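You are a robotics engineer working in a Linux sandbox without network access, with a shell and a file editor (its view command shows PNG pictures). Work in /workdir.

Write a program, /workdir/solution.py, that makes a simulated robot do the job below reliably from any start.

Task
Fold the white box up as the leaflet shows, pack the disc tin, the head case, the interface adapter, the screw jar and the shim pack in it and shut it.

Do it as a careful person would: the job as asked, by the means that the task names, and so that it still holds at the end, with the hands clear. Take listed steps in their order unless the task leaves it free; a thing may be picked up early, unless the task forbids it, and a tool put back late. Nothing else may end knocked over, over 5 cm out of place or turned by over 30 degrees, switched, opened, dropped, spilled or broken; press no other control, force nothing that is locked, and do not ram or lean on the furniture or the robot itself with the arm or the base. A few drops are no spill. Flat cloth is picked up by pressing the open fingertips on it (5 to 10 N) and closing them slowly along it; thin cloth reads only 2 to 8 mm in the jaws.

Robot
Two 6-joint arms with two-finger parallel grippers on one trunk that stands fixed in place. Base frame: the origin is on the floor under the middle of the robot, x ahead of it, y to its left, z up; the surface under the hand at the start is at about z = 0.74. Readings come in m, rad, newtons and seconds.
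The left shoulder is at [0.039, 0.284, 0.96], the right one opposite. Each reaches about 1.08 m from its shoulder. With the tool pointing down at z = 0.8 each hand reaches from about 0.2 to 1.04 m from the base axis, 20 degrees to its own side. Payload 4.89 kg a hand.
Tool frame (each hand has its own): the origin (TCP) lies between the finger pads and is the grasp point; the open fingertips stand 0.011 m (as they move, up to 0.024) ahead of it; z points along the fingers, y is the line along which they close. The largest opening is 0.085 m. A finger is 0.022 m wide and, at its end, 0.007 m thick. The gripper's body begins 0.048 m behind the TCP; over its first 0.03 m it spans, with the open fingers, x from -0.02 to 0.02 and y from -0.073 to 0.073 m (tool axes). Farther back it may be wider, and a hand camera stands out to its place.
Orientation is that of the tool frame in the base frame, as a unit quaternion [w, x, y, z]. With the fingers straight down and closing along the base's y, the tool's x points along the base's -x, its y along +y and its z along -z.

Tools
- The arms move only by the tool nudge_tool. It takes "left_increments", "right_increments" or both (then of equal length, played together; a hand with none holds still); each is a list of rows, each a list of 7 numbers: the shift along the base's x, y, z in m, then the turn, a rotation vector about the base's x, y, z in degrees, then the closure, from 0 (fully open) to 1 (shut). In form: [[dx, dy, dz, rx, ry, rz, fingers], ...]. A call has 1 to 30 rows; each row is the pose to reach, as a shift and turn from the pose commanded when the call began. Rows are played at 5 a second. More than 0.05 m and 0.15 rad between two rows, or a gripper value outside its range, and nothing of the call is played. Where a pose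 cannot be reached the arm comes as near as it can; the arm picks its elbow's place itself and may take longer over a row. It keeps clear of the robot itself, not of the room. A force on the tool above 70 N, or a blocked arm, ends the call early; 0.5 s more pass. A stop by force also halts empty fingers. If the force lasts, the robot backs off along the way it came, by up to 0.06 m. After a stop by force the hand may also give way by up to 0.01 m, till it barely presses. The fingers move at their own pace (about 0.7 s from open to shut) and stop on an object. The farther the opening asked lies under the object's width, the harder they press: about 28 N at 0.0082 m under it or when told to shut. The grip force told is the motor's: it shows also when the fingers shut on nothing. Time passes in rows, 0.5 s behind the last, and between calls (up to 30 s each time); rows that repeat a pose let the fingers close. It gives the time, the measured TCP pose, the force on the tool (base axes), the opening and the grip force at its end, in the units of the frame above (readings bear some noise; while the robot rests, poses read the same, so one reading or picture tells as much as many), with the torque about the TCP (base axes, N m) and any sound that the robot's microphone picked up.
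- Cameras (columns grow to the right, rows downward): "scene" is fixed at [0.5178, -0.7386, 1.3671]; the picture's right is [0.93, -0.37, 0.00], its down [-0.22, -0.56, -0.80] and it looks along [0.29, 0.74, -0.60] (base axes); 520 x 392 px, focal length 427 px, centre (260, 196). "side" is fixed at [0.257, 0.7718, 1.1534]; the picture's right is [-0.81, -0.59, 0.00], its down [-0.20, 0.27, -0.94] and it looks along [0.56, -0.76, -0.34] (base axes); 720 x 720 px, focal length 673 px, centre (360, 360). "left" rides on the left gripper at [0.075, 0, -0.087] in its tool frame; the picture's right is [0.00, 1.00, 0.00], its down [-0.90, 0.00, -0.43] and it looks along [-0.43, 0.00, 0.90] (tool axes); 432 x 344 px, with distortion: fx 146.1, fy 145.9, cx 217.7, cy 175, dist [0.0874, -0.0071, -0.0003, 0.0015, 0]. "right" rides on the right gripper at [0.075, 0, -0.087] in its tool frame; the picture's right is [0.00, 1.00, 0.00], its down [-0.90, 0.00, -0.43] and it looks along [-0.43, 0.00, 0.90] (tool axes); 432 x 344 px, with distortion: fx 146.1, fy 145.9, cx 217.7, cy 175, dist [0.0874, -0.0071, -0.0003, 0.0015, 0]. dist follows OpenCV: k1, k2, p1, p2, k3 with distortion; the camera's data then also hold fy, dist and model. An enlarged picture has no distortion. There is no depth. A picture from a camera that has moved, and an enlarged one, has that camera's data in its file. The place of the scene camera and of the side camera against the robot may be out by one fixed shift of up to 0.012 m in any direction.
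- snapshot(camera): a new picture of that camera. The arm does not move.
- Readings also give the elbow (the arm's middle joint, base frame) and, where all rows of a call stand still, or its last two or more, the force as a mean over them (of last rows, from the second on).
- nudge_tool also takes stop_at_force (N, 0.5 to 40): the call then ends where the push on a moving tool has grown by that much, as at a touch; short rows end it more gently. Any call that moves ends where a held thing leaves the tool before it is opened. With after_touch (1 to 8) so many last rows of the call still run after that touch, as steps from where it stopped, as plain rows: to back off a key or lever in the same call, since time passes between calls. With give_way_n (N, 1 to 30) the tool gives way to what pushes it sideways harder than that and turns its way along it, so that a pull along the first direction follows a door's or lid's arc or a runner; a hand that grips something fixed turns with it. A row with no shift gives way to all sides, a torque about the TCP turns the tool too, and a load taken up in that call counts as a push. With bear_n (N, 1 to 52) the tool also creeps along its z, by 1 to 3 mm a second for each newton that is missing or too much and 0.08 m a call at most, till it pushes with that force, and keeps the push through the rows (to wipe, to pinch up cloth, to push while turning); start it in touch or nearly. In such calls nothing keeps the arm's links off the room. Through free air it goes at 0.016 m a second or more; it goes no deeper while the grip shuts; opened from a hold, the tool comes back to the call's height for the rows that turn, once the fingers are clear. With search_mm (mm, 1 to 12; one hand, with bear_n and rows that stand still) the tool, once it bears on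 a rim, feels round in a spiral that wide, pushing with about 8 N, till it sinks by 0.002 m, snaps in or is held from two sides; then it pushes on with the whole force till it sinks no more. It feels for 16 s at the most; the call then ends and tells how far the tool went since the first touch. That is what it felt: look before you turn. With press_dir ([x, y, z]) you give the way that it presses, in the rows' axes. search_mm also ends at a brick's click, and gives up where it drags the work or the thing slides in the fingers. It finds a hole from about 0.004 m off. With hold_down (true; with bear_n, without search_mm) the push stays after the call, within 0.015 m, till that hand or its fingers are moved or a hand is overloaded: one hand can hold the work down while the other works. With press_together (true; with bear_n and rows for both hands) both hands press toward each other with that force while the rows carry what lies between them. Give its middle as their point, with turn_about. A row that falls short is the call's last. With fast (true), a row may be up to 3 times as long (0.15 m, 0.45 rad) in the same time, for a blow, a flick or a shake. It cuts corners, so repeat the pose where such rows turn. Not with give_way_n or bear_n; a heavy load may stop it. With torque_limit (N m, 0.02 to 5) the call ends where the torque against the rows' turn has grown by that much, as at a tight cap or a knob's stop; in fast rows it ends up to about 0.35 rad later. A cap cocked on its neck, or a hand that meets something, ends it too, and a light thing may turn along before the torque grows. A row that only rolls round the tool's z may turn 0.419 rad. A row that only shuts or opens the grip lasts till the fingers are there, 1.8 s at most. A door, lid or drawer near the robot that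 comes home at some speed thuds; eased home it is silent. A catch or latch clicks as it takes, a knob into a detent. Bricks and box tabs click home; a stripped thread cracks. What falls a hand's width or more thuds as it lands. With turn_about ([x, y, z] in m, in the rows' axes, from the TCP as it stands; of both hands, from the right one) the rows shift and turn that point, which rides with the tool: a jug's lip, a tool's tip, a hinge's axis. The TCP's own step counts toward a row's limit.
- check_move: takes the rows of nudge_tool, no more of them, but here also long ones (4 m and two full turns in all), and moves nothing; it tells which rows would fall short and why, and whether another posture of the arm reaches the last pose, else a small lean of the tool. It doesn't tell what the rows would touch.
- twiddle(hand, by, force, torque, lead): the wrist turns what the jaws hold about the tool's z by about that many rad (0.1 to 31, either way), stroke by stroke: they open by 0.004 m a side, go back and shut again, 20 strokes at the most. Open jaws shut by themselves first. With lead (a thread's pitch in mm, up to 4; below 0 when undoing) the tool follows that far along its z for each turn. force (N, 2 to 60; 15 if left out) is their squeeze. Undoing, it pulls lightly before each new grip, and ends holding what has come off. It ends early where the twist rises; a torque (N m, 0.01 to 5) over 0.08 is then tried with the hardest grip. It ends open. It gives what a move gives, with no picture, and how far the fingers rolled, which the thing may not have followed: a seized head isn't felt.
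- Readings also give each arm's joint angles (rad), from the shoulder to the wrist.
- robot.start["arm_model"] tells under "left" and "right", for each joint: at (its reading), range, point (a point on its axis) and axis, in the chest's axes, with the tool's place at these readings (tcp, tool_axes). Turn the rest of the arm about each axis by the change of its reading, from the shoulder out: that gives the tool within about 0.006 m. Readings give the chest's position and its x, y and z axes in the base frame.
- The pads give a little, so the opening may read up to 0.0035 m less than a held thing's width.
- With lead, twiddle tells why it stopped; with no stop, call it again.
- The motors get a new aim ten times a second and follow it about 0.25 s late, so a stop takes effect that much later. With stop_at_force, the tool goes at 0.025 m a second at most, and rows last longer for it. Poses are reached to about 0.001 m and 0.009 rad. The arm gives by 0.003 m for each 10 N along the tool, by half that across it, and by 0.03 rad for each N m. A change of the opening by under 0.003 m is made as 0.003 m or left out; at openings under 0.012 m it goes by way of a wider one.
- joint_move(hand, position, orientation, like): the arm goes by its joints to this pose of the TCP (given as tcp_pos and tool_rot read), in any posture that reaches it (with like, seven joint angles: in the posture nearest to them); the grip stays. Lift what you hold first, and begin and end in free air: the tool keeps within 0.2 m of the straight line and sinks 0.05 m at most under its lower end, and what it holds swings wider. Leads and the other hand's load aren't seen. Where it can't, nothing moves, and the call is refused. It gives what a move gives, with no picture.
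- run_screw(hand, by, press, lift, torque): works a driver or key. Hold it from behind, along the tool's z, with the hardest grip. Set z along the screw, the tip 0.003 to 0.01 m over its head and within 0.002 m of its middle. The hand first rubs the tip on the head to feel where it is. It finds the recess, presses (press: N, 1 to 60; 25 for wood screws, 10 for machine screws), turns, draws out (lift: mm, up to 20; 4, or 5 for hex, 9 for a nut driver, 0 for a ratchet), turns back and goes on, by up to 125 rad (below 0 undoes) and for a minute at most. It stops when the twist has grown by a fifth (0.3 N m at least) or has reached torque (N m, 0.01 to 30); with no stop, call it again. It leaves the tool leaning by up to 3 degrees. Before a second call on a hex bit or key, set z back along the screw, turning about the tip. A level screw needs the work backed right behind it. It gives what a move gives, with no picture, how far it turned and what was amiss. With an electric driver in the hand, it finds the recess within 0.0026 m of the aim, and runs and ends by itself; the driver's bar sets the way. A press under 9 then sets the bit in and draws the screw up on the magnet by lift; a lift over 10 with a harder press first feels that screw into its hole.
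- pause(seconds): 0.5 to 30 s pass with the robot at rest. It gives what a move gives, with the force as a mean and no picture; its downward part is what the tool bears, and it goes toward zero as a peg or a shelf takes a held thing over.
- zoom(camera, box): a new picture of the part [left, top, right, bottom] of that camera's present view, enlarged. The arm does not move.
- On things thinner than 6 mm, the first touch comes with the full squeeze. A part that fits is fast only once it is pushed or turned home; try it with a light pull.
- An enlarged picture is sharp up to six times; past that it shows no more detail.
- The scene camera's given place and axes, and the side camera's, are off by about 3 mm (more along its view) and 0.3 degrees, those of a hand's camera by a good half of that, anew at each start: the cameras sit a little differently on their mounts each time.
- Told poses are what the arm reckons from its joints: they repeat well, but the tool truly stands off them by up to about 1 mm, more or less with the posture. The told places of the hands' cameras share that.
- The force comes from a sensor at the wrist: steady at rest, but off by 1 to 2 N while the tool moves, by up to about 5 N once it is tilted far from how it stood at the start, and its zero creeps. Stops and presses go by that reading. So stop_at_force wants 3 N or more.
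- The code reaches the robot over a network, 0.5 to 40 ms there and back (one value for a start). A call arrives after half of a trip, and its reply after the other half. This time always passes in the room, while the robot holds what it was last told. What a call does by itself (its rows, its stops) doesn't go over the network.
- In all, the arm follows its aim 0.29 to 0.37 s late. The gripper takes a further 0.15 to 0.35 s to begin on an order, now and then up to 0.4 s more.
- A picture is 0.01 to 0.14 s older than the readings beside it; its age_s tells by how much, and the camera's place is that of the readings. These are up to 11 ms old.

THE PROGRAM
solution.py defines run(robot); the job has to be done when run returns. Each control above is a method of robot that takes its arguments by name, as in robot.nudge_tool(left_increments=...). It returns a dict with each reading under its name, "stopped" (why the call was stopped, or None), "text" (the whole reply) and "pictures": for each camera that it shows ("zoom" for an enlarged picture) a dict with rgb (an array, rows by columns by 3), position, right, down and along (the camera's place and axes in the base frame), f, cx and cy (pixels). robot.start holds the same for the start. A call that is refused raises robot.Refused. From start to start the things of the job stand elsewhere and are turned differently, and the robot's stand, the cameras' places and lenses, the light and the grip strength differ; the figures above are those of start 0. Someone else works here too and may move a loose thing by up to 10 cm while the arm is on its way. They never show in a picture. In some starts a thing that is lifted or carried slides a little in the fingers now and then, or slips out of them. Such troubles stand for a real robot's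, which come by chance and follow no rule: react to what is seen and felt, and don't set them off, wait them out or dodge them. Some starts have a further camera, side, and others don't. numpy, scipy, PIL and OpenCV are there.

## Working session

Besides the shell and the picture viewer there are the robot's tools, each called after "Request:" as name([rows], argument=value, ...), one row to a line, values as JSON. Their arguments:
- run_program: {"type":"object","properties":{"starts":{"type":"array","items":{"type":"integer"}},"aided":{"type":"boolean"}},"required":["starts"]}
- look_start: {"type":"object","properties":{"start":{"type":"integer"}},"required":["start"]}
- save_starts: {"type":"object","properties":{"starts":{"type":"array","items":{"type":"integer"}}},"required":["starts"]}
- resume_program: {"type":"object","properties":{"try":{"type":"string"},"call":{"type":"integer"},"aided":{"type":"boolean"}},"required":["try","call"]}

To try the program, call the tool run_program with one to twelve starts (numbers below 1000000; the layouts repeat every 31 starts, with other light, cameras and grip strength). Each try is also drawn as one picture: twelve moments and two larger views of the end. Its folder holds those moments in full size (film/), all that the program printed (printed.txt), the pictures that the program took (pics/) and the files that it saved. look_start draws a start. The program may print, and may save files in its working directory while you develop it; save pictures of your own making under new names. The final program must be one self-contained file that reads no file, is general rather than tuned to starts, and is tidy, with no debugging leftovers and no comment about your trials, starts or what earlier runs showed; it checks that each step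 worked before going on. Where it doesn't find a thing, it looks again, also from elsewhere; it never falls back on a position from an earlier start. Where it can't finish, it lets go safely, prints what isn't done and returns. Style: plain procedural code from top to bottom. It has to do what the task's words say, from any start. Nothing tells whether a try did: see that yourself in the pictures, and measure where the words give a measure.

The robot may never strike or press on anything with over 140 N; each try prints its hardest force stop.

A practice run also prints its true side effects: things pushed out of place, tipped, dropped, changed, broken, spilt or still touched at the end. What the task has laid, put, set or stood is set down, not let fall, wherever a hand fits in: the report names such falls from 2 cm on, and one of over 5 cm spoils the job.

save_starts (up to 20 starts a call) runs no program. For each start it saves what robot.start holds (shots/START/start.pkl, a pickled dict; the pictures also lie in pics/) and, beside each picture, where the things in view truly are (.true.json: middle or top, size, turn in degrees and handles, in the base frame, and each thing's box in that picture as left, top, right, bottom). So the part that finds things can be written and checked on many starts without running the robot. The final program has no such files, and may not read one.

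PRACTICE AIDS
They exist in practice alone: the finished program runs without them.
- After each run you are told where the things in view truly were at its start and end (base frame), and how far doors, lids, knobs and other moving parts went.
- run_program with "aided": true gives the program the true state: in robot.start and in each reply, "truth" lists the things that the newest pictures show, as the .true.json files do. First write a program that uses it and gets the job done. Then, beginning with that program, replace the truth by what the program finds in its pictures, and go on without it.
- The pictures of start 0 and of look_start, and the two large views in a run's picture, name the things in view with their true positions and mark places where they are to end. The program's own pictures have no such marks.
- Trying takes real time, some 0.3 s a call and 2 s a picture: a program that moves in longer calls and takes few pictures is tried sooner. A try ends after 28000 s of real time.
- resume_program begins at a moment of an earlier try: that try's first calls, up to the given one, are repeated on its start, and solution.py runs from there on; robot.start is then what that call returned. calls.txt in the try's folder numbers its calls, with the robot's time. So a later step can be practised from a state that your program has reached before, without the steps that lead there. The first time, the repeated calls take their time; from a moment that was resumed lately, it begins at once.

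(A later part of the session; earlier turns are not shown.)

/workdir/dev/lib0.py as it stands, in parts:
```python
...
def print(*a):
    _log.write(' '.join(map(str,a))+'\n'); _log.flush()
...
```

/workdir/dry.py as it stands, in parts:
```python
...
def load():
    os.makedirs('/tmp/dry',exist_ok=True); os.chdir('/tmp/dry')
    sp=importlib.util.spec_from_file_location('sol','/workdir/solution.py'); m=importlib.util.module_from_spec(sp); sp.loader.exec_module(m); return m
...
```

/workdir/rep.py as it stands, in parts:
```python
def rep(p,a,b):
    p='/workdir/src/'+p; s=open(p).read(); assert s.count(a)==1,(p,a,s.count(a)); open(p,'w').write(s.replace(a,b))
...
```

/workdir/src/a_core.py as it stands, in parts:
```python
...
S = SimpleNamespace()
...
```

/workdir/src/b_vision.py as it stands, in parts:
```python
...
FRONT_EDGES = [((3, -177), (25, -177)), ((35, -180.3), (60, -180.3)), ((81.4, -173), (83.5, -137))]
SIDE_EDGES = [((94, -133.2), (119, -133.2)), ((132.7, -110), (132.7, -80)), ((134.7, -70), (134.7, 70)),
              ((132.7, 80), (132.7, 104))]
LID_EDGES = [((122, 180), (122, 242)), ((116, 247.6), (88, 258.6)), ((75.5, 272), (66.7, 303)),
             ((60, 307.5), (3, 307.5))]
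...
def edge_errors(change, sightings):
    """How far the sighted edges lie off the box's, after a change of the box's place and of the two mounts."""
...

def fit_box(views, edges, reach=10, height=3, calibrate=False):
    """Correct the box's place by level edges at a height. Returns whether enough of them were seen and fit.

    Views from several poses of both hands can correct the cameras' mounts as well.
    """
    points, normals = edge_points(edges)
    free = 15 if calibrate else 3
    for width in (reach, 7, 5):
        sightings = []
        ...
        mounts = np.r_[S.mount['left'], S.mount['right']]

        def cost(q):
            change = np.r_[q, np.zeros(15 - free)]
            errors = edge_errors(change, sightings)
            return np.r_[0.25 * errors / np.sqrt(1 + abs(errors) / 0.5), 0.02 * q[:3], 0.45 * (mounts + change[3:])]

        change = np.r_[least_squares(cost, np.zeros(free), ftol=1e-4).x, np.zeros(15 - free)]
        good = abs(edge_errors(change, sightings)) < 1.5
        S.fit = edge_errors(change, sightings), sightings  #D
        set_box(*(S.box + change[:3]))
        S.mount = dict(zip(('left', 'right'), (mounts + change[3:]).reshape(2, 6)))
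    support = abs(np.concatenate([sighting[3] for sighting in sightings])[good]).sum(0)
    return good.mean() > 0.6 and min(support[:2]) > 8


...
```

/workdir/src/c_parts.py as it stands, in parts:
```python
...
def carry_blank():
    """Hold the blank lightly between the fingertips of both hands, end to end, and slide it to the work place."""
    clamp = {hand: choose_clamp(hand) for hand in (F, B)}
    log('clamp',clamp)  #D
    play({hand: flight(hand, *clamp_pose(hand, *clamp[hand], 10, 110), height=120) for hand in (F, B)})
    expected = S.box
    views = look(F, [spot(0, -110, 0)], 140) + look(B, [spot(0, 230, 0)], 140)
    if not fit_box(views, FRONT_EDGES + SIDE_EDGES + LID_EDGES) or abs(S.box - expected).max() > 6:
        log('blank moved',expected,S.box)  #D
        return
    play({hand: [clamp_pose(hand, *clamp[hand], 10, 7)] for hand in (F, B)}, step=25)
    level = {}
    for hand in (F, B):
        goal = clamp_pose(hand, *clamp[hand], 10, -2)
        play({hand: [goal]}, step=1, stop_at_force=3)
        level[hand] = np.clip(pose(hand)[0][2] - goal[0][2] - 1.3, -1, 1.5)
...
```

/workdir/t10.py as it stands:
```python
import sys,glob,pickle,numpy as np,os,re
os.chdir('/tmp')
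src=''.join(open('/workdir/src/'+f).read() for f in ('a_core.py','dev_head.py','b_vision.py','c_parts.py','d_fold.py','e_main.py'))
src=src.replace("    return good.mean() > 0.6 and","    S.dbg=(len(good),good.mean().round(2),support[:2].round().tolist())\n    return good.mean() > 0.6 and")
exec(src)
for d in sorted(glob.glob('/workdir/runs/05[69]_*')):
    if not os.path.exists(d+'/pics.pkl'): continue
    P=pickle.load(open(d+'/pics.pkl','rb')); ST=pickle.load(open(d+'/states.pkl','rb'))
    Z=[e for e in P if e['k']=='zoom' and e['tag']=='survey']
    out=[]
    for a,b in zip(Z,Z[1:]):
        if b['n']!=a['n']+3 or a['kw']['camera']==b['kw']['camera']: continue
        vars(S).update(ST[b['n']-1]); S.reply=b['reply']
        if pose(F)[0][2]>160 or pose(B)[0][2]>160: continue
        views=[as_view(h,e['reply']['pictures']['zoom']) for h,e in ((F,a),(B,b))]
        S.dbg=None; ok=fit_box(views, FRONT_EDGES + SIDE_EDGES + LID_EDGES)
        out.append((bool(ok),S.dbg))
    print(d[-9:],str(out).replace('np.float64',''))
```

```bash
cd /workdir; cat src/d_fold.py
```

```text
# ---------------------------------------------------------------- helpers for folding

HOLD_POSE = {F: lean(-90, 20), B: lean(90, 20)}
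OVER_FRONT_WALL = lean(-90, 36)
CREEP_S = 7  # seconds for which a crease is held bent, so that it springs back less
COVER = 5.5  # place on the inner wall at which the pads cover its crease


def view_from_above(hand, y, spots=(-70, 70), roll=0, height=320):
    """Pictures across the box at some y, from above that place."""
    play({hand: flight(hand, *at((-10, y, height), turn(UP, roll) @ DOWN, LENS))})
    return look(hand, [spot(x, y, 0) for x in spots], 125)


def calibrate():
    """Look at the flat blank with each wrist rolled three ways, to learn how the cameras sit on the hands."""
    views = []
    for hand, y in ((F, -80), (B, 200)):
        park(-hand)
        for roll in (80, -80, 0):
            views += view_from_above(hand, y, roll=roll)
    found = fit_box(views, FRONT_EDGES + SIDE_EDGES + LID_EDGES, calibrate=True)
    show('calibrated %s %s %s %.2f'%(S.box,S.mount['left'],S.mount['right'],np.median(abs(S.fit[0]))))  #D
    return found


def relocate(hand, y, edges, height=3):
    """Find the box anew by some of its edges. Returns the views, or None if it does not show there."""
    before = S.box
    for shift in (0, 25 * hand):
        views = view_from_above(hand, y + shift)
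        for reach in (10, 25):
            if fit_box(views, edges, reach, height):
                show('relocated %s %d'%(S.box,len(S.fit[0])))  #D
                return views
            set_box(*before)
    return None


def look_at_lid():
    return require(relocate(B, 170, LID_EDGES), 'the box was lost from sight')


def look_at_front():
    return require(relocate(F, -130, FRONT_EDGES + LID_EDGES), 'the box was lost from sight')


def look_into_box():
    park(B)
    return require(relocate(F, -25, OPEN_RIM, 50), 'the box was lost from sight')


def hold(hand, P, R=None):
    """Press the box's floor on the bench with shut fingers, and keep pressing."""
    R = HOLD_POSE[hand] if R is None else R
    play({hand: [at(P + z * UP, R, lower_tip(R), SHUT) for z in (70, 22)]})
    play({hand: [at(P + UP, R, lower_tip(R))]}, step=6)
    play({hand: [jaws(None)] * 4}, bear_n=25, hold_down=True, press_dir=[0, 0, -1])
    show('held',hand)  #D
    require(force(hand)[2] > 12, 'the box could not be held down')


def front(degrees):
    return rise(-Y, degrees)


def back(degrees):
    return rise(Y, degrees)


def on_lid(wall, lid, along, inward=0, x=0):
    """A point of the lid, with the back wall and the lid raised to these angles from the bench."""
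    return np.array([x, 76.5, 1.5]) + 48 * back(wall) + along * back(lid) + inward * back(lid + 90)


def pushing(P, R, direction):
    """The waypoint at which shut fingertips, pushing in a direction, touch a panel at P."""
    P = P - direction * (max(TIP_CORNERS @ R.T @ direction) - 24 * R[:, 2] @ direction)
    P[2] = max(P[2], 5 + 24 * R[2, 2] - min(TIP_CORNERS @ R[2]))
    return at(P, R, width=SHUT)


def finger_at(P, R, width, which):
    """The waypoint that puts the inner edge of one fingertip (-1 or 1 along the tool's y) on P."""
    return at(P, R, (0, which * width / 2, tip_length(width)), width)


# ---------------------------------------------------------------- leaflet step 2: the side walls

def side_arc(outward, R, angles):
    """Shut fingertips that swing a side wall through some angles."""
    points = []
    for angle in angles:
        n = rise(outward, angle + 90)
        stand_off = 1.5 + max(TIP_CORNERS @ R.T @ n) - R @ upper_tip(R) @ n
        points.append(at(86.5 * outward + [0, 30, 1.5] + 36 * rise(outward, angle) - stand_off * n, R, upper_tip(R)))
    return points


def crease_side(outward, R, start):
    """Fold a side wall far over and keep it there, so that it springs back to about upright."""
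    play({B: side_arc(outward, R, np.linspace(start, 152, int((152 - start) / 8) + 2))}, step=10)
    wait(CREEP_S)
    show('side',B)  #D
    play({B: side_arc(outward, R, np.linspace(146, 60, 7)) + [at(130 * outward + [0, 30, 100], R, upper_tip(R))]})


def fold_far_side():
    """Tip the blank up by its overhang, so that a finger gets under the far side."""
    R, tipper = slant(55, 53), HOLD_POSE[F]
    play({F: flight(F, *at([-105, 0, 90], tipper, lower_tip(tipper), SHUT)),
          B: flight(B, *at([138, 30, 110], R, upper_tip(R), SHUT))})
    play({F: [at([-105, 0, 12], tipper, lower_tip(tipper))], B: [at([138, 30, 60], R, upper_tip(R))]})
    play({F: [at([-105, 0, -12], tipper, lower_tip(tipper))]}, step=5)
    show('seesaw',F)  #D
    play({B: [at([136, 30, 25], R, upper_tip(R)), at([118, 30, 20], R, upper_tip(R))]}, step=15)
    play({F: [at([-105, 0, 20], tipper, lower_tip(tipper))]}, step=8)
    hold(F, np.array([10, -40, 3]))
    set_box(*(S.box + [-3.5, 0, 0.7]))
    crease_side(X, R, 35)


def fold_near_side():
    R = slant(140, 48, -1)
    play({B: flight(B, *at([-145, 30, 70], R, upper_tip(R), SHUT)) + [at([-145, 30, -16], R, upper_tip(R))]})
    crease_side(-X, R, -22)


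def side_stands(views, sx):
    return shows_brown(views, (94 * sx, 45, 48), (94 * sx, 70, 48), 10)


def fold_sides():
    for _ in range(3):
        prepare()
        S.tag='cal'  #D
        if calibrate():
            S.tag='sides'  #D
            fold_far_side()
            views = relocate(B, 170, LID_EDGES)
            if views and side_stands(views, 1):
                break
    else:
        raise Failed('the far side wall did not fold up')
    for _ in range(2):
        fold_near_side()
        if side_stands(look_at_lid(), -1):
            return
    raise Failed('the near side wall did not fold up')


# ---------------------------------------------------------------- leaflet step 3: the ears

def fold_ear(hand, sx, over, seconds):
    """Push the ear at the hand's end of a side wall round, low down, where the wall does not give way."""
    start, up_wall, inward = slant(hand * (90 - 45 * sx), 35, sx), rise(sx * X, 82), rise(sx * X, 172)

    def way(angle, lift=0):
        a = np.radians(angle)
        along, n = hand * Y * np.cos(a) + inward * np.sin(a), inward * np.cos(a) - hand * Y * np.sin(a)
        P = np.array([sx * 86.5, hand * 73.2, 1.5 + lift]) + 10 * up_wall + 40 * along - 1.5 * n
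        return pushing(P, blend(start, DOWN, np.clip((angle - 20) / 70, 0, 1)), n)

    play({hand: flight(hand, *way(-35, 75), height=100) + [way(-35)]})
    play({hand: [way(angle) for angle in np.r_[-20:50:10, 52:over:12, over]]}, step=12)
    wait(seconds)
    show('ear',hand)  #D
    play({hand: [way(angle) for angle in (125, 100, 75, 55)] + [way(55, 70)]}, step=30)


def fold_ears(hand, over, seconds):
    left = [-hand, hand]
    for _ in range(2):
        for sx in left:
            fold_ear(hand, sx, over, seconds)
        views = look_at_lid() if hand == B else look_at_front()
        left = [sx for sx in left if not shows_brown(views, (52 * sx, 73 * hand, 46), (76 * sx, 73 * hand, 46), 11)]
        if not left:
            return
    raise Failed('an ear did not fold in')


def hold_with_back_hand():
    P = np.array([20, 48, 3])
    play({B: flight(B, *at(P + 100 * UP, HOLD_POSE[B], width=SHUT), height=130)})
    hold(B, P)


def change_holder():
    """Let B hold the box, to free F for the front."""
    hold_with_back_hand()
    play({F: [shifted(F, 80 * UP)]})
    look_at_front()


# ---------------------------------------------------------------- leaflet steps 4 and 5: the double front wall

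def strip_way(wall, curl, reach=26, out=0, width=None):
    """The jaws on the inner wall, from the overhanging side, with the front wall raised and the rest curled over."""
    along, n = front(wall + curl), front(wall + curl + 90)
    crease = np.array([-65 - out, -76.7, 1.5]) + 48 * front(wall) + 6.8 * front(wall + curl - min(13, curl / 6))
    R = orient(X - 0.36 * along - 0.47 * max(0, 1 - (wall + curl) / 56) * n, -along)
    return at(crease + reach * along, R, width=width)


def strip_path(*corners, width=None):
    """Waypoints through corners of (wall, curl) or (wall, curl, reach)."""
    return [strip_way(*point, width=width) for a, b in zip(corners, corners[1:])
            for point in np.linspace(a, b, int(max(abs(np.subtract(b, a))) / 7.5) + 2)[1:]]


def grip_strip():
    play({F: [jaws(SHUT)] * 4})
    show('gripped',F)  #D
    require(0.8 < opening(F) < 8, 'the front wall could not be gripped')


def crease_front_wall():
    """Take the front strip where it overhangs, raise the wall and curl the inner wall over it.

    Either of the two creases at the wall's top may take the whole bend, so the jaws cover the inner one at first.
    """
    p, R, width = strip_way(0, 0, out=40, width=27)
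    play({F: [at([-100, -160, 200], DOWN, width=width), (p + 70 * UP, R, None), (p, R, None), strip_way(0, 0)]})
    show('fork',F)  #D
    play({F: strip_path((0, 0), (50, 0))
          + strip_path((50, 0, 26), (92, 0, 26), (70, 0, 26), (56, 0, COVER), width=13)}, step=12)
    grip_strip()
    play({F: strip_path((56, 0, COVER), (62, 68, COVER), (60, 50, COVER))}, step=12)
    show('covered',F)  #D
    play({F: [jaws(13)] * 2 + strip_path((60, 50, COVER), (60, 50, 26))}, step=12)
    grip_strip()
    play({F: strip_path((60, 50), (45, 78), (20, 112), (8, 140))}, step=12)
    wait(5)
    show('creased %.1f'%((pose(F)[0] - strip_way(8, 140)[0]) @ S.axes[:, 1]),F)  #D
    play({F: strip_path((8, 140), (30, 88)) + [jaws(30)] * 3 + [strip_way(30, 88, out=55)]}, step=20)
    show('let go',F)  #D


def close_front_wall():
    """Raise the front wall with one finger and roll the inner wall down behind it with the other.

    A front wall that is pushed past upright wedges between the side walls, so it is kept a little short of that.
    Where the inner wall lands on an ear, the fingers back off and roll it again.
    """
    def way(y, z, tilt, width):
        return finger_at([0, y, z], turn(X, tilt) @ DOWN, width, -1)

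    def vee(curl, short):
        inner = (np.array([0, -76.7, 49.5]) + 6.8 * front(90 + min(curl, 90))
                 + np.interp(curl, [100, 125, 140], [23, 28, 38]) * front(90 + curl)
                 + np.interp(curl, [64, 90, 120, 135], [-1.5, 2.5, 2.5, 0]) * front(180 + curl))
        outer = np.array([0, -76.7 - np.interp(curl, [118, 135], [short, 0]),
                          np.interp(curl, [64, 90, 120, 140], [34, 31, 28, 19])])
        span = inner - outer
        return way(*outer[1:], np.degrees(np.arctan2(span[2], span[1])), np.linalg.norm(span))

    def raising(wall):
        _, y, z = np.array([0, -76.7, 1.5]) + 33 * front(wall) - 0.5 * front(wall + 90)
        return way(y, z, np.interp(wall, [54, 87], [40, 52]), OPEN)

    play({F: [shifted(F, 80 * UP, OPEN), way(-150, 60, 40, OPEN), way(-135, 14, 40, OPEN)]})
    play({F: [raising(wall) for wall in (30, 42, 54, 64, 72, 80, 84)]
          + [way(-80.5, 34, 52, width) for width in range(80, 54, -5)]}, step=8)
    for short in (3.5, 5, 2, 3.5, 6.5, 2):
        play({F: [way(-79 - short, 34, 52, width) for width in (50, 45)] + [vee(60, short)]}, step=8)
        show('nested',F)  #D
        curl = 60
        while curl < 118 and force(F)[2] < 16:
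            play({F: [vee(curl + more, short) for more in (7, 14, 20)]}, step=6)
            curl += 20
            show('close %d'%curl,F)  #D
        if force(F)[2] < 16:
            break
        play({F: [vee(angle, short + 2) for angle in range(curl - 10, 59, -10)]}, step=8)
    else:
        raise Failed('the inner wall jammed')
    for curls in ((124, 129), (133, 137, 140)):
        play({F: [vee(curl, short) for curl in curls]}, step=6)
        show('close %d'%curls[-1],F)  #D
    play({F: [way(-78.5, z, 0, 33) for z in (15, 10, 5.5)]}, step=6)
    show('low',F,B)  #D
    play({B: [shifted(B, 30 * Y + 90 * UP)]})
    for widths in ((29, 26), (22, 19), (16, 13), (10, 6)):
        play({F: [way(min(-78.5, -73.3 - width / 2), np.interp(width, [10, 28], [8.5, 5.5]), 0, width)
                  for width in widths]}, step=6)
    play({F: [jaws(SHUT)] * 3})
    show('pinched',F)  #D


def pinch_front_wall():
    """Keep pinching while the creases give way. If the grip is too weak, hold the box and pull as well."""
    for _ in range(5):
        if opening(F) > 11:
            wait(2)
    if opening(F) > 11:
        hold_with_back_hand()
        for _ in range(4):
            if opening(F) > 11:
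                play({F: [shifted(F, -2 * Y)] * 8})
        play({B: [shifted(B, 30 * Y + 90 * UP)]})
    show('pinch end',F)  #D
    pinched = 6 < opening(F) < 21
    play({F: [jaws(34 if pinched else OPEN)] * 3 + [shifted(F, 22 * Y + 10 * UP, OPEN)] * 3
          + [shifted(F, 22 * Y + 90 * UP), shifted(F, 130 * UP - 100 * Y)]})
    require(pinched, 'the inner wall did not roll over')


def lock_tabs():
    """Squeeze the foot of the double wall between both hands till its two tabs click into their slots."""
    inner, outer = lean(90, 15), lean(-90, 35)

    def both(x, y_inner, y_outer, lift=0):
        return {B: [at([x, y_inner, 11 + lift], inner, upper_tip(inner), SHUT)],
                F: [at([x, y_outer, 15 + lift], outer, upper_tip(outer), SHUT)]}

    for x in (0, 30, -30):
        if S.clicks >= 2:
            break
        look_at_lid()
        play({hand: flight(hand, *points[0], height=130) for hand, points in both(x, -20, -100, 70).items()})
        play(both(x, -20, -92))
        play(both(x, -54, -81), step=10)
        idle = force(B)[1] - force(F)[1]
        for step in range(8):
            play(both(x, -60 - 3 * step, min(-79 + 1.3 * step, -73)), step=2)
            show('squeeze %d'%S.clicks,F,B)  #D
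            if force(B)[1] - force(F)[1] - idle > (40 if S.clicks >= 2 else 66):
                break
        play(both(x, -50, -92))
        play(both(x, -40, -120, 90))
    require(S.clicks, 'the tabs did not click into their slots')


def press_tabs_home():
    look_at_lid()
    play({F: flight(F, *at([0, -73.3, 62], DOWN, width=SHUT), height=130)})
    play({F: [at([0, -73.3, 52], DOWN)]}, step=3)
    play({F: [jaws(None)] * 12}, bear_n=20, press_dir=[0, 0, -1])
    show('wall top',F)  #D
    height = pose(F)[0][2] - TIP[2]
    play({F: [shifted(F, 40 * UP)]})
    require(45 < height < 54, 'the front wall does not stand as it should')


# ---------------------------------------------------------------- leaflet steps 6 and 7: back wall, lid, flap, wings

LID_REST = 51, 100  # angles from the bench to which the creased back wall and lid spring back


def lid_way(lid, out=0):
    """Shut fingertips under the lid when it is raised to an angle; they come from its overhanging wing."""
    R = lean(np.interp(lid, [30, 100], [112, 90]), np.interp(lid, [55, 100, 170], [60, 58, 25]))
    P = on_lid(min(lid - np.clip(lid / 3, 0, 8), 90), lid, np.interp(lid, [0, 40, 120], [108, 100, 125]),
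               -np.interp(lid, [0, 30, 100], [29, 14, 10]), np.interp(lid, [85, 115], [-100, 0]))
    return at(P + out * np.array([-0.8, 0.6, 0]), R, width=SHUT)


def get_under_lid():
    p, R, _ = lid_way(-2, 42)
    play({B: [(p + 140 * UP, R, SHUT), (p, R, None), lid_way(-1)]})


def hold_over_front_wall():
    P = np.array([0, -14, 3])
    play({F: flight(F, *at(P + 90 * UP, OVER_FRONT_WALL, width=SHUT), height=130)})
    hold(F, P, OVER_FRONT_WALL)


def leave_over_front_wall():
    p, R = pose(F)
    play({F: [(p - 100 * R[:, 2], None, None), at([0, -190, 130], OVER_FRONT_WALL)]})


def tuck_flap(lid_pose):
    """B lowers the lid; F turns the flap in so that it passes behind the front wall. Returns whether it did."""
    R = lean(-90, 50)

    def finger(y, z=70):
        return at([0, y, z], R, upper_tip(R), SHUT)

    play({F: [finger(-130, 100), finger(-85)]})
    play({B: [lid_pose(lid) for lid in (154, 158, 161)]}, step=12)
    show('flap above',B)  #D
    play({F: [finger(-63.5)]}, step=6)
    show('flap in',F)  #D
    blocked = play({B: [lid_pose(166.5)]}, step=5, stop_at_force=15)
    show('flap down',F,B)  #D
    play({F: [finger(-90, 75), finger(-160, 130)]})
    return not blocked


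def raise_back_wall():
    get_under_lid()
    play({B: [lid_way(lid) for lid in range(4, 89, 4)]}, step=20)
    show('plate up',B)  #D
    play({B: [lid_way(lid) for lid in range(80, 19, -10)] + [lid_way(20, 60)]}, step=30)
    show('plate rest',B)  #D


def crease_flap():
    """Take the flap from above, bend it up, and press it flat on the lid with the bench behind it."""
    def way(lid, flap, out=0, width=None):
        return at(on_lid(lid, lid, 143.1) + (22 + out) * back(lid + flap), orient(-back(lid + flap), -X), width=width)

    def press(flap, width, lift=0):
        P = on_lid(0, 0, 143.1) + np.interp(flap, [108, 150], [24, 31]) * back(flap) - 1.5 * back(flap + 90)
        P[2] = max(P[2], 6.5)
        tilt = min(18, np.degrees(np.arcsin((P[2] - 6.5) / 70)))
        return finger_at(P + lift * UP, turn(X, tilt) @ DOWN, width, 1)

    play({B: [shifted(B, 80 * (Y + UP), OPEN), way(32, 0, 60), way(32, 0)]})
    play({B: [way(32, 0, width=SHUT)] * 3})
    show('flap grip',B)  #D
    require(0.8 < opening(B) < 8, 'the flap could not be gripped')
    play({B: [way(np.interp(flap, [0, 90], [32, 0.3]), flap) for flap in np.linspace(0, 108, 19)]}, step=15)
    show('flap up',B)  #D
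    play({B: [press(108, width) for width in range(10, 65, 6)]})
    play({B: [press(flap, 64) for flap in range(112, 167, 6)]})
    wait(CREEP_S)
    show('flap pressed',B)  #D
    play({B: [press(flap, 64) for flap in range(156, 99, -14)] + [press(100, 64, 110)]})
    require(shows_brown(view_from_above(B, 200, [0]), (-30, 292, 0), (30, 292, 0), 2), 'the flap did not stay bent')
    show('flap rest')  #D


def crease_lid():
    """Swing the lid down on the box once, so that back wall and lid stay up afterwards."""
    get_under_lid()
    play({B: [lid_way(lid) for lid in (*range(4, 123, 4), 122)]}, step=20)
    show('lid up',B)  #D
    leave_over_front_wall()
    play({B: [lid_way(lid) for lid in range(126, 155, 4)]}, step=20)
    if tuck_flap(lambda lid: lid_way(lid + 2)):
        play({B: [lid_way(lid) for lid in range(170, 179, 2)]}, step=20)
    wait(CREEP_S)
    show('lid down',B)  #D
    clear = lid_way(100)[0] + S.axes @ [0, 120, -20]
    play({B: [lid_way(lid) for lid in range(164, 99, -8)] + [(clear, None, None)]}, step=20)
    views = view_from_above(B, 200, [0])
    require(shows_brown(views, (-30, 150, 0), (30, 150, 0), 2), 'the lid did not stay up')


def crease_wing(sx):
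    """Take a wing loosely from above and turn it in."""
    def way(angle, width=None, lift=0):
        along = sx * X * np.cos(np.radians(angle)) + back(LID_REST[1] + 90) * np.sin(np.radians(angle))
        P = on_lid(*LID_REST, 98 + lift, 0, sx * 82.2) + 31 * along
        return at(P, orient(-back(LID_REST[1]), -sx * along), width=width)

    play({B: flight(B, *way(0, 60, 80), height=270) + [way(0)]})
    play({B: [way(0, width=SHUT)] * 3})
    show('wing grip',B)  #D
    require(0.8 < opening(B) < 8, 'a wing could not be gripped')
    play({B: [way(0, 8.5)] * 3 + [way(angle) for angle in np.linspace(0, 84, 11)]})
    wait(3)
    show('wing',B)  #D
    play({B: [way(angle) for angle in np.linspace(84, 48, 5)] + [way(48, 21)] * 2 + [way(48, None, 80)]})
    show('wing rest',B)  #D


def fold_box():
    fold_sides()
    S.tag='ears'  #D
    fold_ears(B, 168, 5)
    change_holder()
    fold_ears(F, 152, 3)
    S.tag='front'; S.hide=('back','ear','side')  #D
    S.clicks = 0
    crease_front_wall()
    close_front_wall()
    pinch_front_wall()
    lock_tabs()
    press_tabs_home()
    S.tag='lid'; S.hide=('front','side','inner','top','ear')  #D
    hold_over_front_wall()
    raise_back_wall()
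    crease_flap()
    crease_lid()
    S.tag='walls'  #D
    look_into_box()
    hold_over_front_wall()
    for sx in (-1, 1):
        crease_wing(sx)
    park(B)
    leave_over_front_wall()
    S.folded = True
```

```bash
cd /workdir; sed -e 's/S.dbg=None; ok=fit_box(views, FRONT_EDGES + SIDE_EDGES + LID_EDGES)/S.dbg=None; b0=S.box.copy(); m0=dict(S.mount); ok0=fit_box(views, FRONT_EDGES + SIDE_EDGES + LID_EDGES); d0=S.dbg; b1=S.box.copy(); set_box(*b0); S.mount=m0; ok=fit_box(views, FRONT_EDGES + SIDE_EDGES + LID_EDGES, calibrate=True); S.dbg=(d0[1],S.dbg[1],(b1-b0).round(1).tolist(),(S.box-b0).round(1).tolist())/' t10.py > t11.py; timeout 550 python3 t11.py
```

```text
6_start13 [(True, ((0.81), (1.0), [-0.5, -2.6, 0.4], [-0.1, -5.0, 0.2]))]
6_start16 [(True, ((1.0), (1.0), [-0.3, -0.0, -0.0], [-1.4, -0.4, -0.0]))]
6_start18 [(True, ((0.96), (1.0), [1.3, 1.3, -0.3], [1.2, 3.1, -0.2]))]
6_start21 [(True, ((0.77), (1.0), [-1.9, 2.0, 0.0], [-1.6, 0.7, 0.0]))]
6_start26 [(True, ((0.96), (1.0), [-0.6, -0.4, 0.1], [-1.4, 0.1, 0.1]))]
6_start28 [(True, ((0.89), (1.0), [-1.2, 0.2, 0.1], [-0.9, -1.0, 0.1]))]
6_start29 [(True, ((1.0), (1.0), [-1.1, -0.3, -0.0], [-1.7, -1.1, -0.0]))]
6_start31 [(True, ((1.0), (1.0), [-0.1, -2.3, 0.3], [0.4, -1.3, 0.3]))]
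6_start32 [(True, ((0.81), (1.0), [-0.4, -0.3, -0.1], [0.8, -0.3, -0.0]))]
6_start33 [(True, ((0.96), (1.0), [0.2, 0.7, 0.4], [-0.2, 1.5, 0.2])), (True, ((0.9), (0.99), [0.4, 0.4, 0.4], [0.4, 1.1, 0.3]))]
start3102 [(True, ((0.93), (1.0), [-0.8, -2.3, -0.5], [-2.3, -1.5, -0.3]))]
start3332 [(True, ((0.69), (1.0), [-1.2, -0.6, 0.3], [-1.4, -0.5, 0.2]))]
start3535 [(True, ((0.81), (0.91), [2.4, -1.3, 0.2], [2.4, -0.1, 0.2]))]
start3755 [(True, ((0.98), (0.92), [-1.6, 0.4, 0.0], [-2.9, -0.3, 0.0]))]
start3998 [(True, ((0.54), (0.86), [-1.2, 1.6, -0.4], [-3.2, 0.7, -0.3])), (True, ((0.55), (0.87), [-1.1, 1.7, -0.4], [-3.0, 0.7, -0.2])), (True, ((0.63), (0.85), [-1.1, 1.3, -0.3], [-3.2, 0.5, -0.2]))]
start4212 [(True, ((1.0), (1.0), [-0.9, -1.3, -0.1], [-1.7, -0.8, -0.1]))]
start4407 [(True, ((0.96), (1.0), [0.6, 0.5, -0.5], [2.3, 1.7, -0.2]))]
start4628 [(True, ((1.0), (1.0), [1.1, 0.7, -0.1], [0.7, 0.9, -0.1]))]
start4849 [(True, ((0.91), (1.0), [-2.2, -0.9, -0.3], [-0.7, -0.2, -0.1]))]
start5073 [(True, ((0.8), (0.83), [0.2, 2.0, -0.2], [0.8, 1.7, -0.1]))]
start5294 [(True, ((1.0), (1.0), [0.1, -0.6, -0.1], [0.4, 0.7, -0.0]))]
```

```bash
cd /workdir; cat src/dev_head.py; sed -e 's/(b1-b0).round(1).tolist(),(S.box-b0).round(1).tolist())/(b0-TB).round(1).tolist(),(b1-TB).round(1).tolist(),(S.box-TB).round(1).tolist())/' -e 's/        S.dbg=None; b0/        T.clear(); T.update({t["name"]:t for t in b["reply"].get("truth",[])}) if 0 else None; TB=0\n        S.dbg=None; b0/' t11.py > t12.py; python3 - <<'E'
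import pickle
P=pickle.load(open('/workdir/runs/059_start3998/pics.pkl','rb')) if __import__('os').path.exists('/workdir/runs/059_start3998/pics.pkl') else None
import glob; print(glob.glob('/workdir/runs/059*')[:2])
if P: print(P[0].keys(), P[0]['reply'].keys())
E
```

```text
# ---- DEV ONLY
import pickle
_log=open('log.txt','w')
def log(*a): _log.write(' '.join(map(str,a))+'\n'); _log.flush()
np.set_printoptions(suppress=True,precision=1,linewidth=200)
T={}; PICS=[]; STATES={}
class Spy:
    def __init__(s,r):
        s.r=r; s.start=r.start; s.Refused=r.Refused; s.n=0; s.take(r.start)
    def take(s,r):
        for t in r.get('truth',[]) or []: T[t['name']]=dict(t,n=s.n)
    def __getattr__(s,k):
        def f(**kw):
            STATES[s.n]={a:(dict(b) if isinstance(b,dict) else list(b) if isinstance(b,list) else b) for a,b in vars(S).items() if a not in('robot','reply','fit')}
            r=getattr(s.r,k)(**kw); s.n+=1; s.take(r)
            ex=[l for l in r['text'].split('\n') if not l.startswith(('time_s','left_','right_','chest','left joints','right joints','stops so far'))]
            if k in('nudge_tool','pause') and (ex or r['stopped']): log('  #',s.n,str(ex)[:220])
            if k in('zoom','snapshot'): PICS.append(dict(n=s.n,k=k,kw=kw,reply={a:b for a,b in {**S.reply,**r}.items() if a!='truth'},truth={a:dict(b) for a,b in T.items()},tag=getattr(S,'tag',''),state=(S.mirror.copy(),S.box.copy())))
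            return r
        return f
def dump():
    pickle.dump(PICS,open('pics.pkl','wb')); pickle.dump(STATES,open('states.pkl','wb'))
def true_box():
    b=T['white box']; return 1000*b['centre'][0],1000*b['centre'][1]*S.mirror[1],(b['yaw'] if S.mirror[1]>0 else (180-b['yaw']+180)%360-180)
def angles():
    b=T.get('white box')
    if not b: return ''
    return '%s t%s '%(np.round(true_box()).astype(int),b['tilt'])+','.join('%s %.0f%s'%(''.join(w[0].upper()+w[1:2] for w in n[10:].split()),t['now'],'' if t['n']>=S.robot.n-1 else '?') for n,t in sorted(T.items()) if 'now' in t and abs(t['now'])>1.9 and not any(k in n for k in getattr(S,'hide',())))
def show(tag,*hs):
    s='[%d] %s'%(S.robot.n,tag)
    for h in hs: s+=' %s%s F%s w%.1f g%.0f'%('FB'[h>0],np.round(S.axes.T@(pose(h)[0]-S.origin)).astype(int),np.round(force(h)).astype(int),opening(h),S.reply[side(h)+'_grip_force'])
    log(s,angles())
['/workdir/runs/059_start4212', '/workdir/runs/059_start4407']
dict_keys(['n', 'k', 'kw', 'reply', 'truth', 'tag', 'state']) dict_keys(['stopped', 'text', 'time_s', 'left_tcp_pos', 'left_tool_rot', 'left_ft_force', 'left_mean force', 'left_moment', 'left_opening', 'left_grip_force', 'left_joint angles', 'left_elbow', 'right_tcp_pos', 'right_tool_rot', 'right_ft_force', 'right_mean force', 'right_moment', 'right_opening', 'right_grip_force', 'right_joint angles', 'right_elbow', 'chest position', 'chest axes', 'pictures', 'taken'])
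```

```bash
cd /workdir; sed -e 's/(b1-b0).round(1).tolist(),(S.box-b0).round(1).tolist())/(b0-TB).round(1).tolist(),(b1-TB).round(1).tolist(),(S.box-TB).round(1).tolist())/' -e 's/        S.dbg=None; b0/        T.clear(); T.update(b["truth"]); TB=np.array(true_box())\n        S.dbg=None; b0/' t11.py > t12.py; timeout 550 python3 t12.py
```

```text
6_start13 [(True, ((0.81), (1.0), [1.3, 3.1, 0.5], [0.8, 0.5, 0.9], [1.2, -1.9, 0.7]))]
6_start16 [(True, ((1.0), (1.0), [0.5, 0.9, -0.2], [0.2, 0.9, -0.2], [-0.8, 0.5, -0.2]))]
6_start18 [(True, ((0.96), (1.0), [-1.3, -0.8, 0.0], [-0.0, 0.5, -0.3], [-0.1, 2.3, -0.1]))]
6_start21 [(True, ((0.77), (1.0), [0.6, 0.3, -0.2], [-1.4, 2.4, -0.2], [-1.0, 1.1, -0.2]))]
6_start26 [(True, ((0.96), (1.0), [0.5, -0.2, 0.3], [-0.1, -0.6, 0.5], [-0.9, -0.1, 0.5]))]
6_start28 [(True, ((0.89), (1.0), [1.5, -0.3, -0.3], [0.2, -0.1, -0.2], [0.5, -1.3, -0.2]))]
6_start29 [(True, ((1.0), (1.0), [1.3, 0.7, -0.1], [0.2, 0.4, -0.1], [-0.4, -0.4, -0.1]))]
6_start31 [(True, ((1.0), (1.0), [0.8, 0.9, -0.1], [0.7, -1.4, 0.2], [1.2, -0.4, 0.1]))]
6_start32 [(True, ((0.81), (1.0), [-0.2, 0.8, 0.1], [-0.6, 0.5, 0.0], [0.6, 0.5, 0.1]))]
6_start33 [(True, ((0.96), (1.0), [-0.0, 0.3, 0.2], [0.1, 1.0, 0.6], [-0.2, 1.8, 0.5])), (True, ((0.9), (0.99), [-0.3, 0.9, 0.3], [0.1, 1.3, 0.7], [0.1, 2.1, 0.6]))]
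start3102 [(True, ((0.93), (1.0), [2.0, 1.7, 0.5], [1.2, -0.6, 0.0], [-0.3, 0.2, 0.2]))]
start3332 [(True, ((0.69), (1.0), [1.3, 0.7, 0.4], [0.1, 0.1, 0.7], [-0.1, 0.1, 0.6]))]
start3535 [(True, ((0.81), (0.91), [-1.2, 0.7, -0.0], [1.1, -0.6, 0.2], [1.2, 0.6, 0.2]))]
start3755 [(True, ((0.98), (0.92), [1.3, 0.7, 0.2], [-0.3, 1.1, 0.2], [-1.6, 0.5, 0.2]))]
start3998 [(True, ((0.54), (0.86), [1.0, -0.8, 0.1], [-0.2, 0.7, -0.3], [-2.2, -0.2, -0.1])), (True, ((0.55), (0.87), [1.0, -0.9, 0.1], [-0.2, 0.8, -0.3], [-2.0, -0.3, -0.1])), (True, ((0.63), (0.85), [1.0, -0.9, 0.1], [-0.1, 0.4, -0.3], [-2.1, -0.4, -0.1]))]
start4212 [(True, ((1.0), (1.0), [0.5, 0.9, 0.5], [-0.4, -0.4, 0.4], [-1.3, 0.1, 0.4]))]
start4407 [(True, ((0.96), (1.0), [-0.7, -1.6, 0.3], [-0.1, -1.1, -0.2], [1.6, 0.0, 0.0]))]
start4628 [(True, ((1.0), (1.0), [-2.0, -0.8, 0.2], [-0.9, -0.1, 0.1], [-1.3, 0.1, 0.2]))]
start4849 [(True, ((0.91), (1.0), [2.3, 1.0, 0.6], [0.1, 0.2, 0.3], [1.7, 0.8, 0.5]))]
start5073 [(True, ((0.8), (0.83), [-0.6, -3.1, 0.2], [-0.3, -1.0, -0.0], [0.2, -1.3, 0.1]))]
start5294 [(True, ((1.0), (1.0), [0.1, 0.1, 0.1], [0.2, -0.5, 0.0], [0.5, 0.8, 0.1]))]
```

```bash
cd /workdir; python3 - <<'E'
from rep import *
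rep('b_vision.py',"def fit_box(views, edges, reach=10, height=3, calibrate=False):","def fit_box(views, edges, reach=10, height=3, calibrate=False, slack=1.5):")
rep('b_vision.py',"good = abs(edge_errors(change, sightings)) < 1.5","good = abs(edge_errors(change, sightings)) < slack")
rep('c_parts.py',"if not fit_box(views, FRONT_EDGES + SIDE_EDGES + LID_EDGES) or abs(S.box - expected).max() > 6:","if not fit_box(views, FRONT_EDGES + SIDE_EDGES + LID_EDGES, slack=3) or abs(S.box - expected).max() > 6:")
E
sed -i 's/ok=fit_box(views, FRONT_EDGES + SIDE_EDGES + LID_EDGES)/ok=fit_box(views, FRONT_EDGES + SIDE_EDGES + LID_EDGES, slack=3)/' t10.py; timeout 250 python3 t10.py; cat dry.py | head -80; cat src/x_dry.py
```

```text
6_start13 [(True, (150, (1.0), [85.0, 74.0]))]
6_start16 [(True, (148, (1.0), [83.0, 74.0]))]
6_start18 [(True, (148, (1.0), [83.0, 74.0]))]
6_start21 [(True, (148, (0.77), [83.0, 40.0]))]
6_start26 [(True, (144, (1.0), [79.0, 74.0]))]
6_start28 [(True, (150, (1.0), [85.0, 74.0]))]
6_start29 [(True, (146, (1.0), [81.0, 74.0]))]
6_start31 [(True, (150, (1.0), [85.0, 74.0]))]
6_start32 [(True, (150, (1.0), [85.0, 74.0]))]
6_start33 [(True, (149, (1.0), [84.0, 74.0])), (True, (149, (1.0), [84.0, 74.0]))]
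start3102 [(True, (150, (1.0), [85.0, 74.0]))]
start3332 [(True, (149, (0.85), [84.0, 52.0]))]
start3535 [(True, (149, (1.0), [84.0, 74.0]))]
start3755 [(True, (148, (1.0), [83.0, 74.0]))]
start3998 [(True, (142, (0.81), [77.0, 47.0])), (True, (142, (0.8), [77.0, 46.0])), (True, (142, (0.84), [77.0, 51.0]))]
start4212 [(True, (147, (1.0), [82.0, 74.0]))]
start4407 [(True, (150, (1.0), [85.0, 74.0]))]
start4628 [(True, (146, (1.0), [81.0, 74.0]))]
start4849 [(True, (150, (1.0), [85.0, 74.0]))]
start5073 [(True, (143, (1.0), [78.0, 74.0]))]
start5294 [(True, (148, (1.0), [83.0, 74.0]))]
"""dry run of solution.py: no physics; reports reach, joint range, clearances. usage: dry.py [x y yaw] """
import sys, pickle, json, numpy as np, os, importlib.util, glob
from scipy.spatial.transform import Rotation as Rot
from scipy.spatial import cKDTree
def qR(q): return Rot.from_quat([q[1],q[2],q[3],q[0]]).as_matrix()
def Rq(R): q=Rot.from_matrix(R).as_quat(); return [q[3],q[0],q[1],q[2]]
RANGE=np.array([[-2.967,2.967],[-1.658,1.954],[0.035,2.862],[-1.152,4.765],[-2.967,2.967],[-3.054,3.054]])
def arm(h,p,R):
    s=1 if h=='left' else -1; B=np.array([0.06,0.42*s,0.96])
    W=np.asarray(p,float)-0.242*R[:,2]-B
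    d=np.hypot(W[0],W[1]); phi=np.arctan2(W[1],W[0])+s*np.arcsin(min(1,0.134/d))
    u=np.array([np.cos(phi),np.sin(phi),0]); n=np.array([-u[1],u[0],0])
    a5=np.cross(R[:,2],n); sn=np.linalg.norm(a5); a5/=sn
    P=W-0.1*a5; r,z=P@u,P[2]; D=np.hypot(r,z)
    el=np.arccos(np.clip((D*D-0.425**2-0.392**2)/(2*0.425*0.392),-1,1))
    q2=np.arctan2(r,z)-np.arctan2(0.392*np.sin(el),0.425+0.392*np.cos(el))
    q4=q2+el+np.arctan2(a5[2],a5@u)
    q5=np.arccos(np.clip(-s*R[:,2]@n,-1,1))
    q6=s*np.arctan2(np.cross(-a5,R[:,0])@(-R[:,2]),-a5@R[:,0])
    E=B+0.425*(np.sin(q2)*u+np.cos(q2)*np.array([0,0,1])); W1=B+r*u+np.array([0,0,z])
    caps=[(E,W1,0.045),(W1+0.03*s*n,B+P,0.042),(B+P-0.05*a5,B+W,0.042),(B+W-0.05*R[:,2],p-0.13*R[:,2],0.042)]
    return np.array([-s*phi,q2,el,q4,q5,q6]),D/0.817,caps
def boxpts(x0,x1,y0,y1,z0,z1,st=6):
    g=[np.linspace(a,b,max(2,int(np.ceil((b-a)/st))+1)) for a,b in((x0,x1),(y0,y1),(z0,z1))]
    P=np.stack(np.meshgrid(*g,indexing='ij'),-1).reshape(-1,3)
    m=np.zeros(len(P),bool)
    for k,(a,b) in enumerate(((x0,x1),(y0,y1),(z0,z1))): m|=np.isclose(P[:,k],a)|np.isclose(P[:,k],b)
    return P[m]
_g={}
def gripper(op):
    """surface points in tool frame, mm; op opening mm"""
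    op=round(op/2)*2
    if op in _g: return _g[op]
    o=op/2; tip=24-13*(op/85)**2; P=[]
    for s in(1,-1):
        Q=[boxpts(-11,11,o,o+6.5,tip-6,tip,3),boxpts(-11,11,o,o+13,tip-44,tip-6,4)]
        for t in np.linspace(0,1,8):
            z=tip-49-t*(41-(24-tip)); yo=(o+29)*(1-t)+(65+8*op/85)*t; yi=(o+6)*(1-t)+10*t; w=15 if t<.3 else 20
            Q.append(boxpts(-w,w,yi,yo,z-5,z,7))
        Q=np.concatenate(Q); Q[:,1]*=s; P.append(Q)
    P+=[boxpts(-20,20,-55,55,-91,-66,8),boxpts(-37,37,-40,40,-140,-101,10),boxpts(-58,-35,-20,20,-126,-83,8),boxpts(68,100,-20,20,-126,-86,8)]
    _g[op]=np.concatenate(P); return _g[op]
def segd(P,a,b):
    t=np.clip((P-a)@(b-a)/((b-a)@(b-a)),0,1); return np.linalg.norm(P-a-t[:,None]*(b-a),axis=1)
class Mock:
    class Refused(Exception): pass
    def __init__(s,start,edge=float(os.environ.get('EDGE',580))/1000-0.001):
        s.start=start; s.edge=edge; s.n=0; s.t=0; s.verbose=True; s.bad=0
        s.P={h:(np.array(start[h+'_tcp_pos']),qR(start[h+'_tool_rot'])) for h in('left','right')}
        s.op={h:start[h+'_opening']*1000 for h in s.P}; s.q6={h:arm(h,*s.P[h])[0][5] for h in s.P}
    def reply(s):
        r=dict(stopped=None,text='',time_s=s.t,truth=s.start.get('truth',[]),pictures={})
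        for h,(p,R) in s.P.items():
            q=arm(h,p,R)[0]; q[5]=s.q6[h]
            r.update({h+'_tcp_pos':list(p),h+'_tool_rot':Rq(R),h+'_ft_force':[0,0,0],h+'_moment':[0,0,0],h+'_opening':s.op[h]/1000,h+'_grip_force':0,h+'_joint angles':[q[0],q[1],0,*q[2:]]})
        return r
    def check(s,worst):
        pts={};caps={}
        for h,(p,R) in s.P.items():
            q,st,caps[h]=arm(h,p,R); q[5]+=2*np.pi*round((s.q6[h]-q[5])/(2*np.pi)); s.q6[h]=q[5]
            if q[3]<-1.5: q[3]+=2*np.pi
            pts[h]=p+gripper(s.op[h])@R.T/1000
            def w(k,v): worst[k]=min(worst.get(k,9e9),v)
            w(h[0]+' reach',(1-st)*817); w(h[0]+' q5',np.degrees(min(q[4],np.pi-q[4]))-15)
            m=np.minimum(q-RANGE[:,0],RANGE[:,1]-q); m[2]=9; w(h[0]+' joint%d'%(np.argmin(m)+1),np.degrees(m.min()))
            W=p-0.242*R[:,2]; w(h[0]+' body',1000*(np.hypot(W[0]-0.06,W[1]-(0.42 if h=='left' else -0.42))-0.29))
            Q=pts[h]; dx=np.maximum(s.edge-Q[:,0],0); dz=Q[:,2]-0.74
            w(h[0]+' table',1000*np.where(dx>0,np.hypot(dx,np.maximum(dz,0)),dz).min()+8)
            for a,b,r in caps[h]:
                for c in(a,b): w(h[0]+' armtable',1000*(np.hypot(max(s.edge-c[0],0),max(c[2]-0.74,0))-r))
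        w('hands',1000*cKDTree(pts['left']).query(pts['right'][::3])[0].min())
        for h,k in(('left','right'),('right','left')):
            for a,b,r in caps[h]:
                w('arm-hand',1000*(segd(pts[k][::5],a,b).min()-r))
                for c,d,r2 in caps[k]: w('arms',1000*(segd(np.linspace(c,d,8),a,b).min()-r-r2)-20); worst.setdefault('_',99)
    def nudge_tool(s,left_increments=None,right_increments=None,**kw):
        s.n+=1; inc={'left':left_increments,'right':right_increments}; P0=dict(s.P); worst={}
        N=len(left_increments or right_increments); assert N<=30
        for i in range(N):
            for h,rows in inc.items():

# ---- dry-run stubs
W={}
def _w():
    if not W:
        for t in S.robot.start['truth']:
            if t['name'] in [p.name for p in PARTS]+['white box']: W[t['name']]=np.array([1000*t['centre'][0],1000*t['centre'][1],t['yaw']])
        if abs(W['white box'][2])>90:
            S.mirror=np.array([1,-1,1.])
            for k,v in W.items(): W[k]=np.array([v[0],-v[1],(180-v[2]+180)%360-180])
    return W
def look(hand,spots,radius): wait(0.5); return [None]*len(spots)
def map_bench(views):
    _w(); S.edge=np.array([0,float(__import__('os').environ.get('EDGE',580.5))]); set_box(*W['white box'])
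    S.bench=(MAP[...,0]>S.edge[1])&(MAP[...,0]<1160)&(abs(MAP[...,1])<600)&~((MAP[...,0]>1010)&(abs(MAP[...,1]-40)<110))
    return True
def fit_box(*a,**k): S.fit=[np.zeros(3)]; return True
def find_on_bench(thing,views): return _w()[thing.name].copy()
def find_in_box(thing,views): return np.r_[spot(*thing.place,0)[:2],90 if thing.tilt==25 else 0]
def shows_brown(*a): return True
_c=[0]
def force(hand):
    import sys
    if sys._getframe(1).f_code.co_name=='close_front_wall': return np.zeros(3)
    _c[0]+=1; return np.array([0,hand*(_c[0]%14)*3,25.])
_op=opening
def opening(hand):
    import sys; f=sys._getframe(1)
    if f.f_code.co_name=='holds': return f.f_locals['grasp'].width
    if f.f_code.co_name=='pinch_front_wall': return 18
    if f.f_code.co_name in('crease_flap','grip_strip','crease_wing'): return 3
    return _op(hand)
_cb=carry_blank
def carry_blank(): _cb(); W['white box']=S.box.copy()
_sa=set_aside
def set_aside(thing): print('  aside',thing.name,S.parts[thing.name]); _sa(thing); W[thing.name]=S.parts[thing.name].copy()
_lt=lock_tabs
def lock_tabs():
    S.clicks=1; _lt()
_nudge=play
def play(paths,*a,**k):
    import sys; f=sys._getframe(1); S.robot.r.where=f.f_code.co_name+':%d<'%f.f_lineno+f.f_back.f_code.co_name
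    return _nudge(paths,*a,**k)
_l=[0]
def lid_lag():
    park(B); play({F: flight(F, *at((-10, -25, 320), DOWN, LENS))}); _l[0]+=1
    return 0 if _l[0]%3 else -45
```

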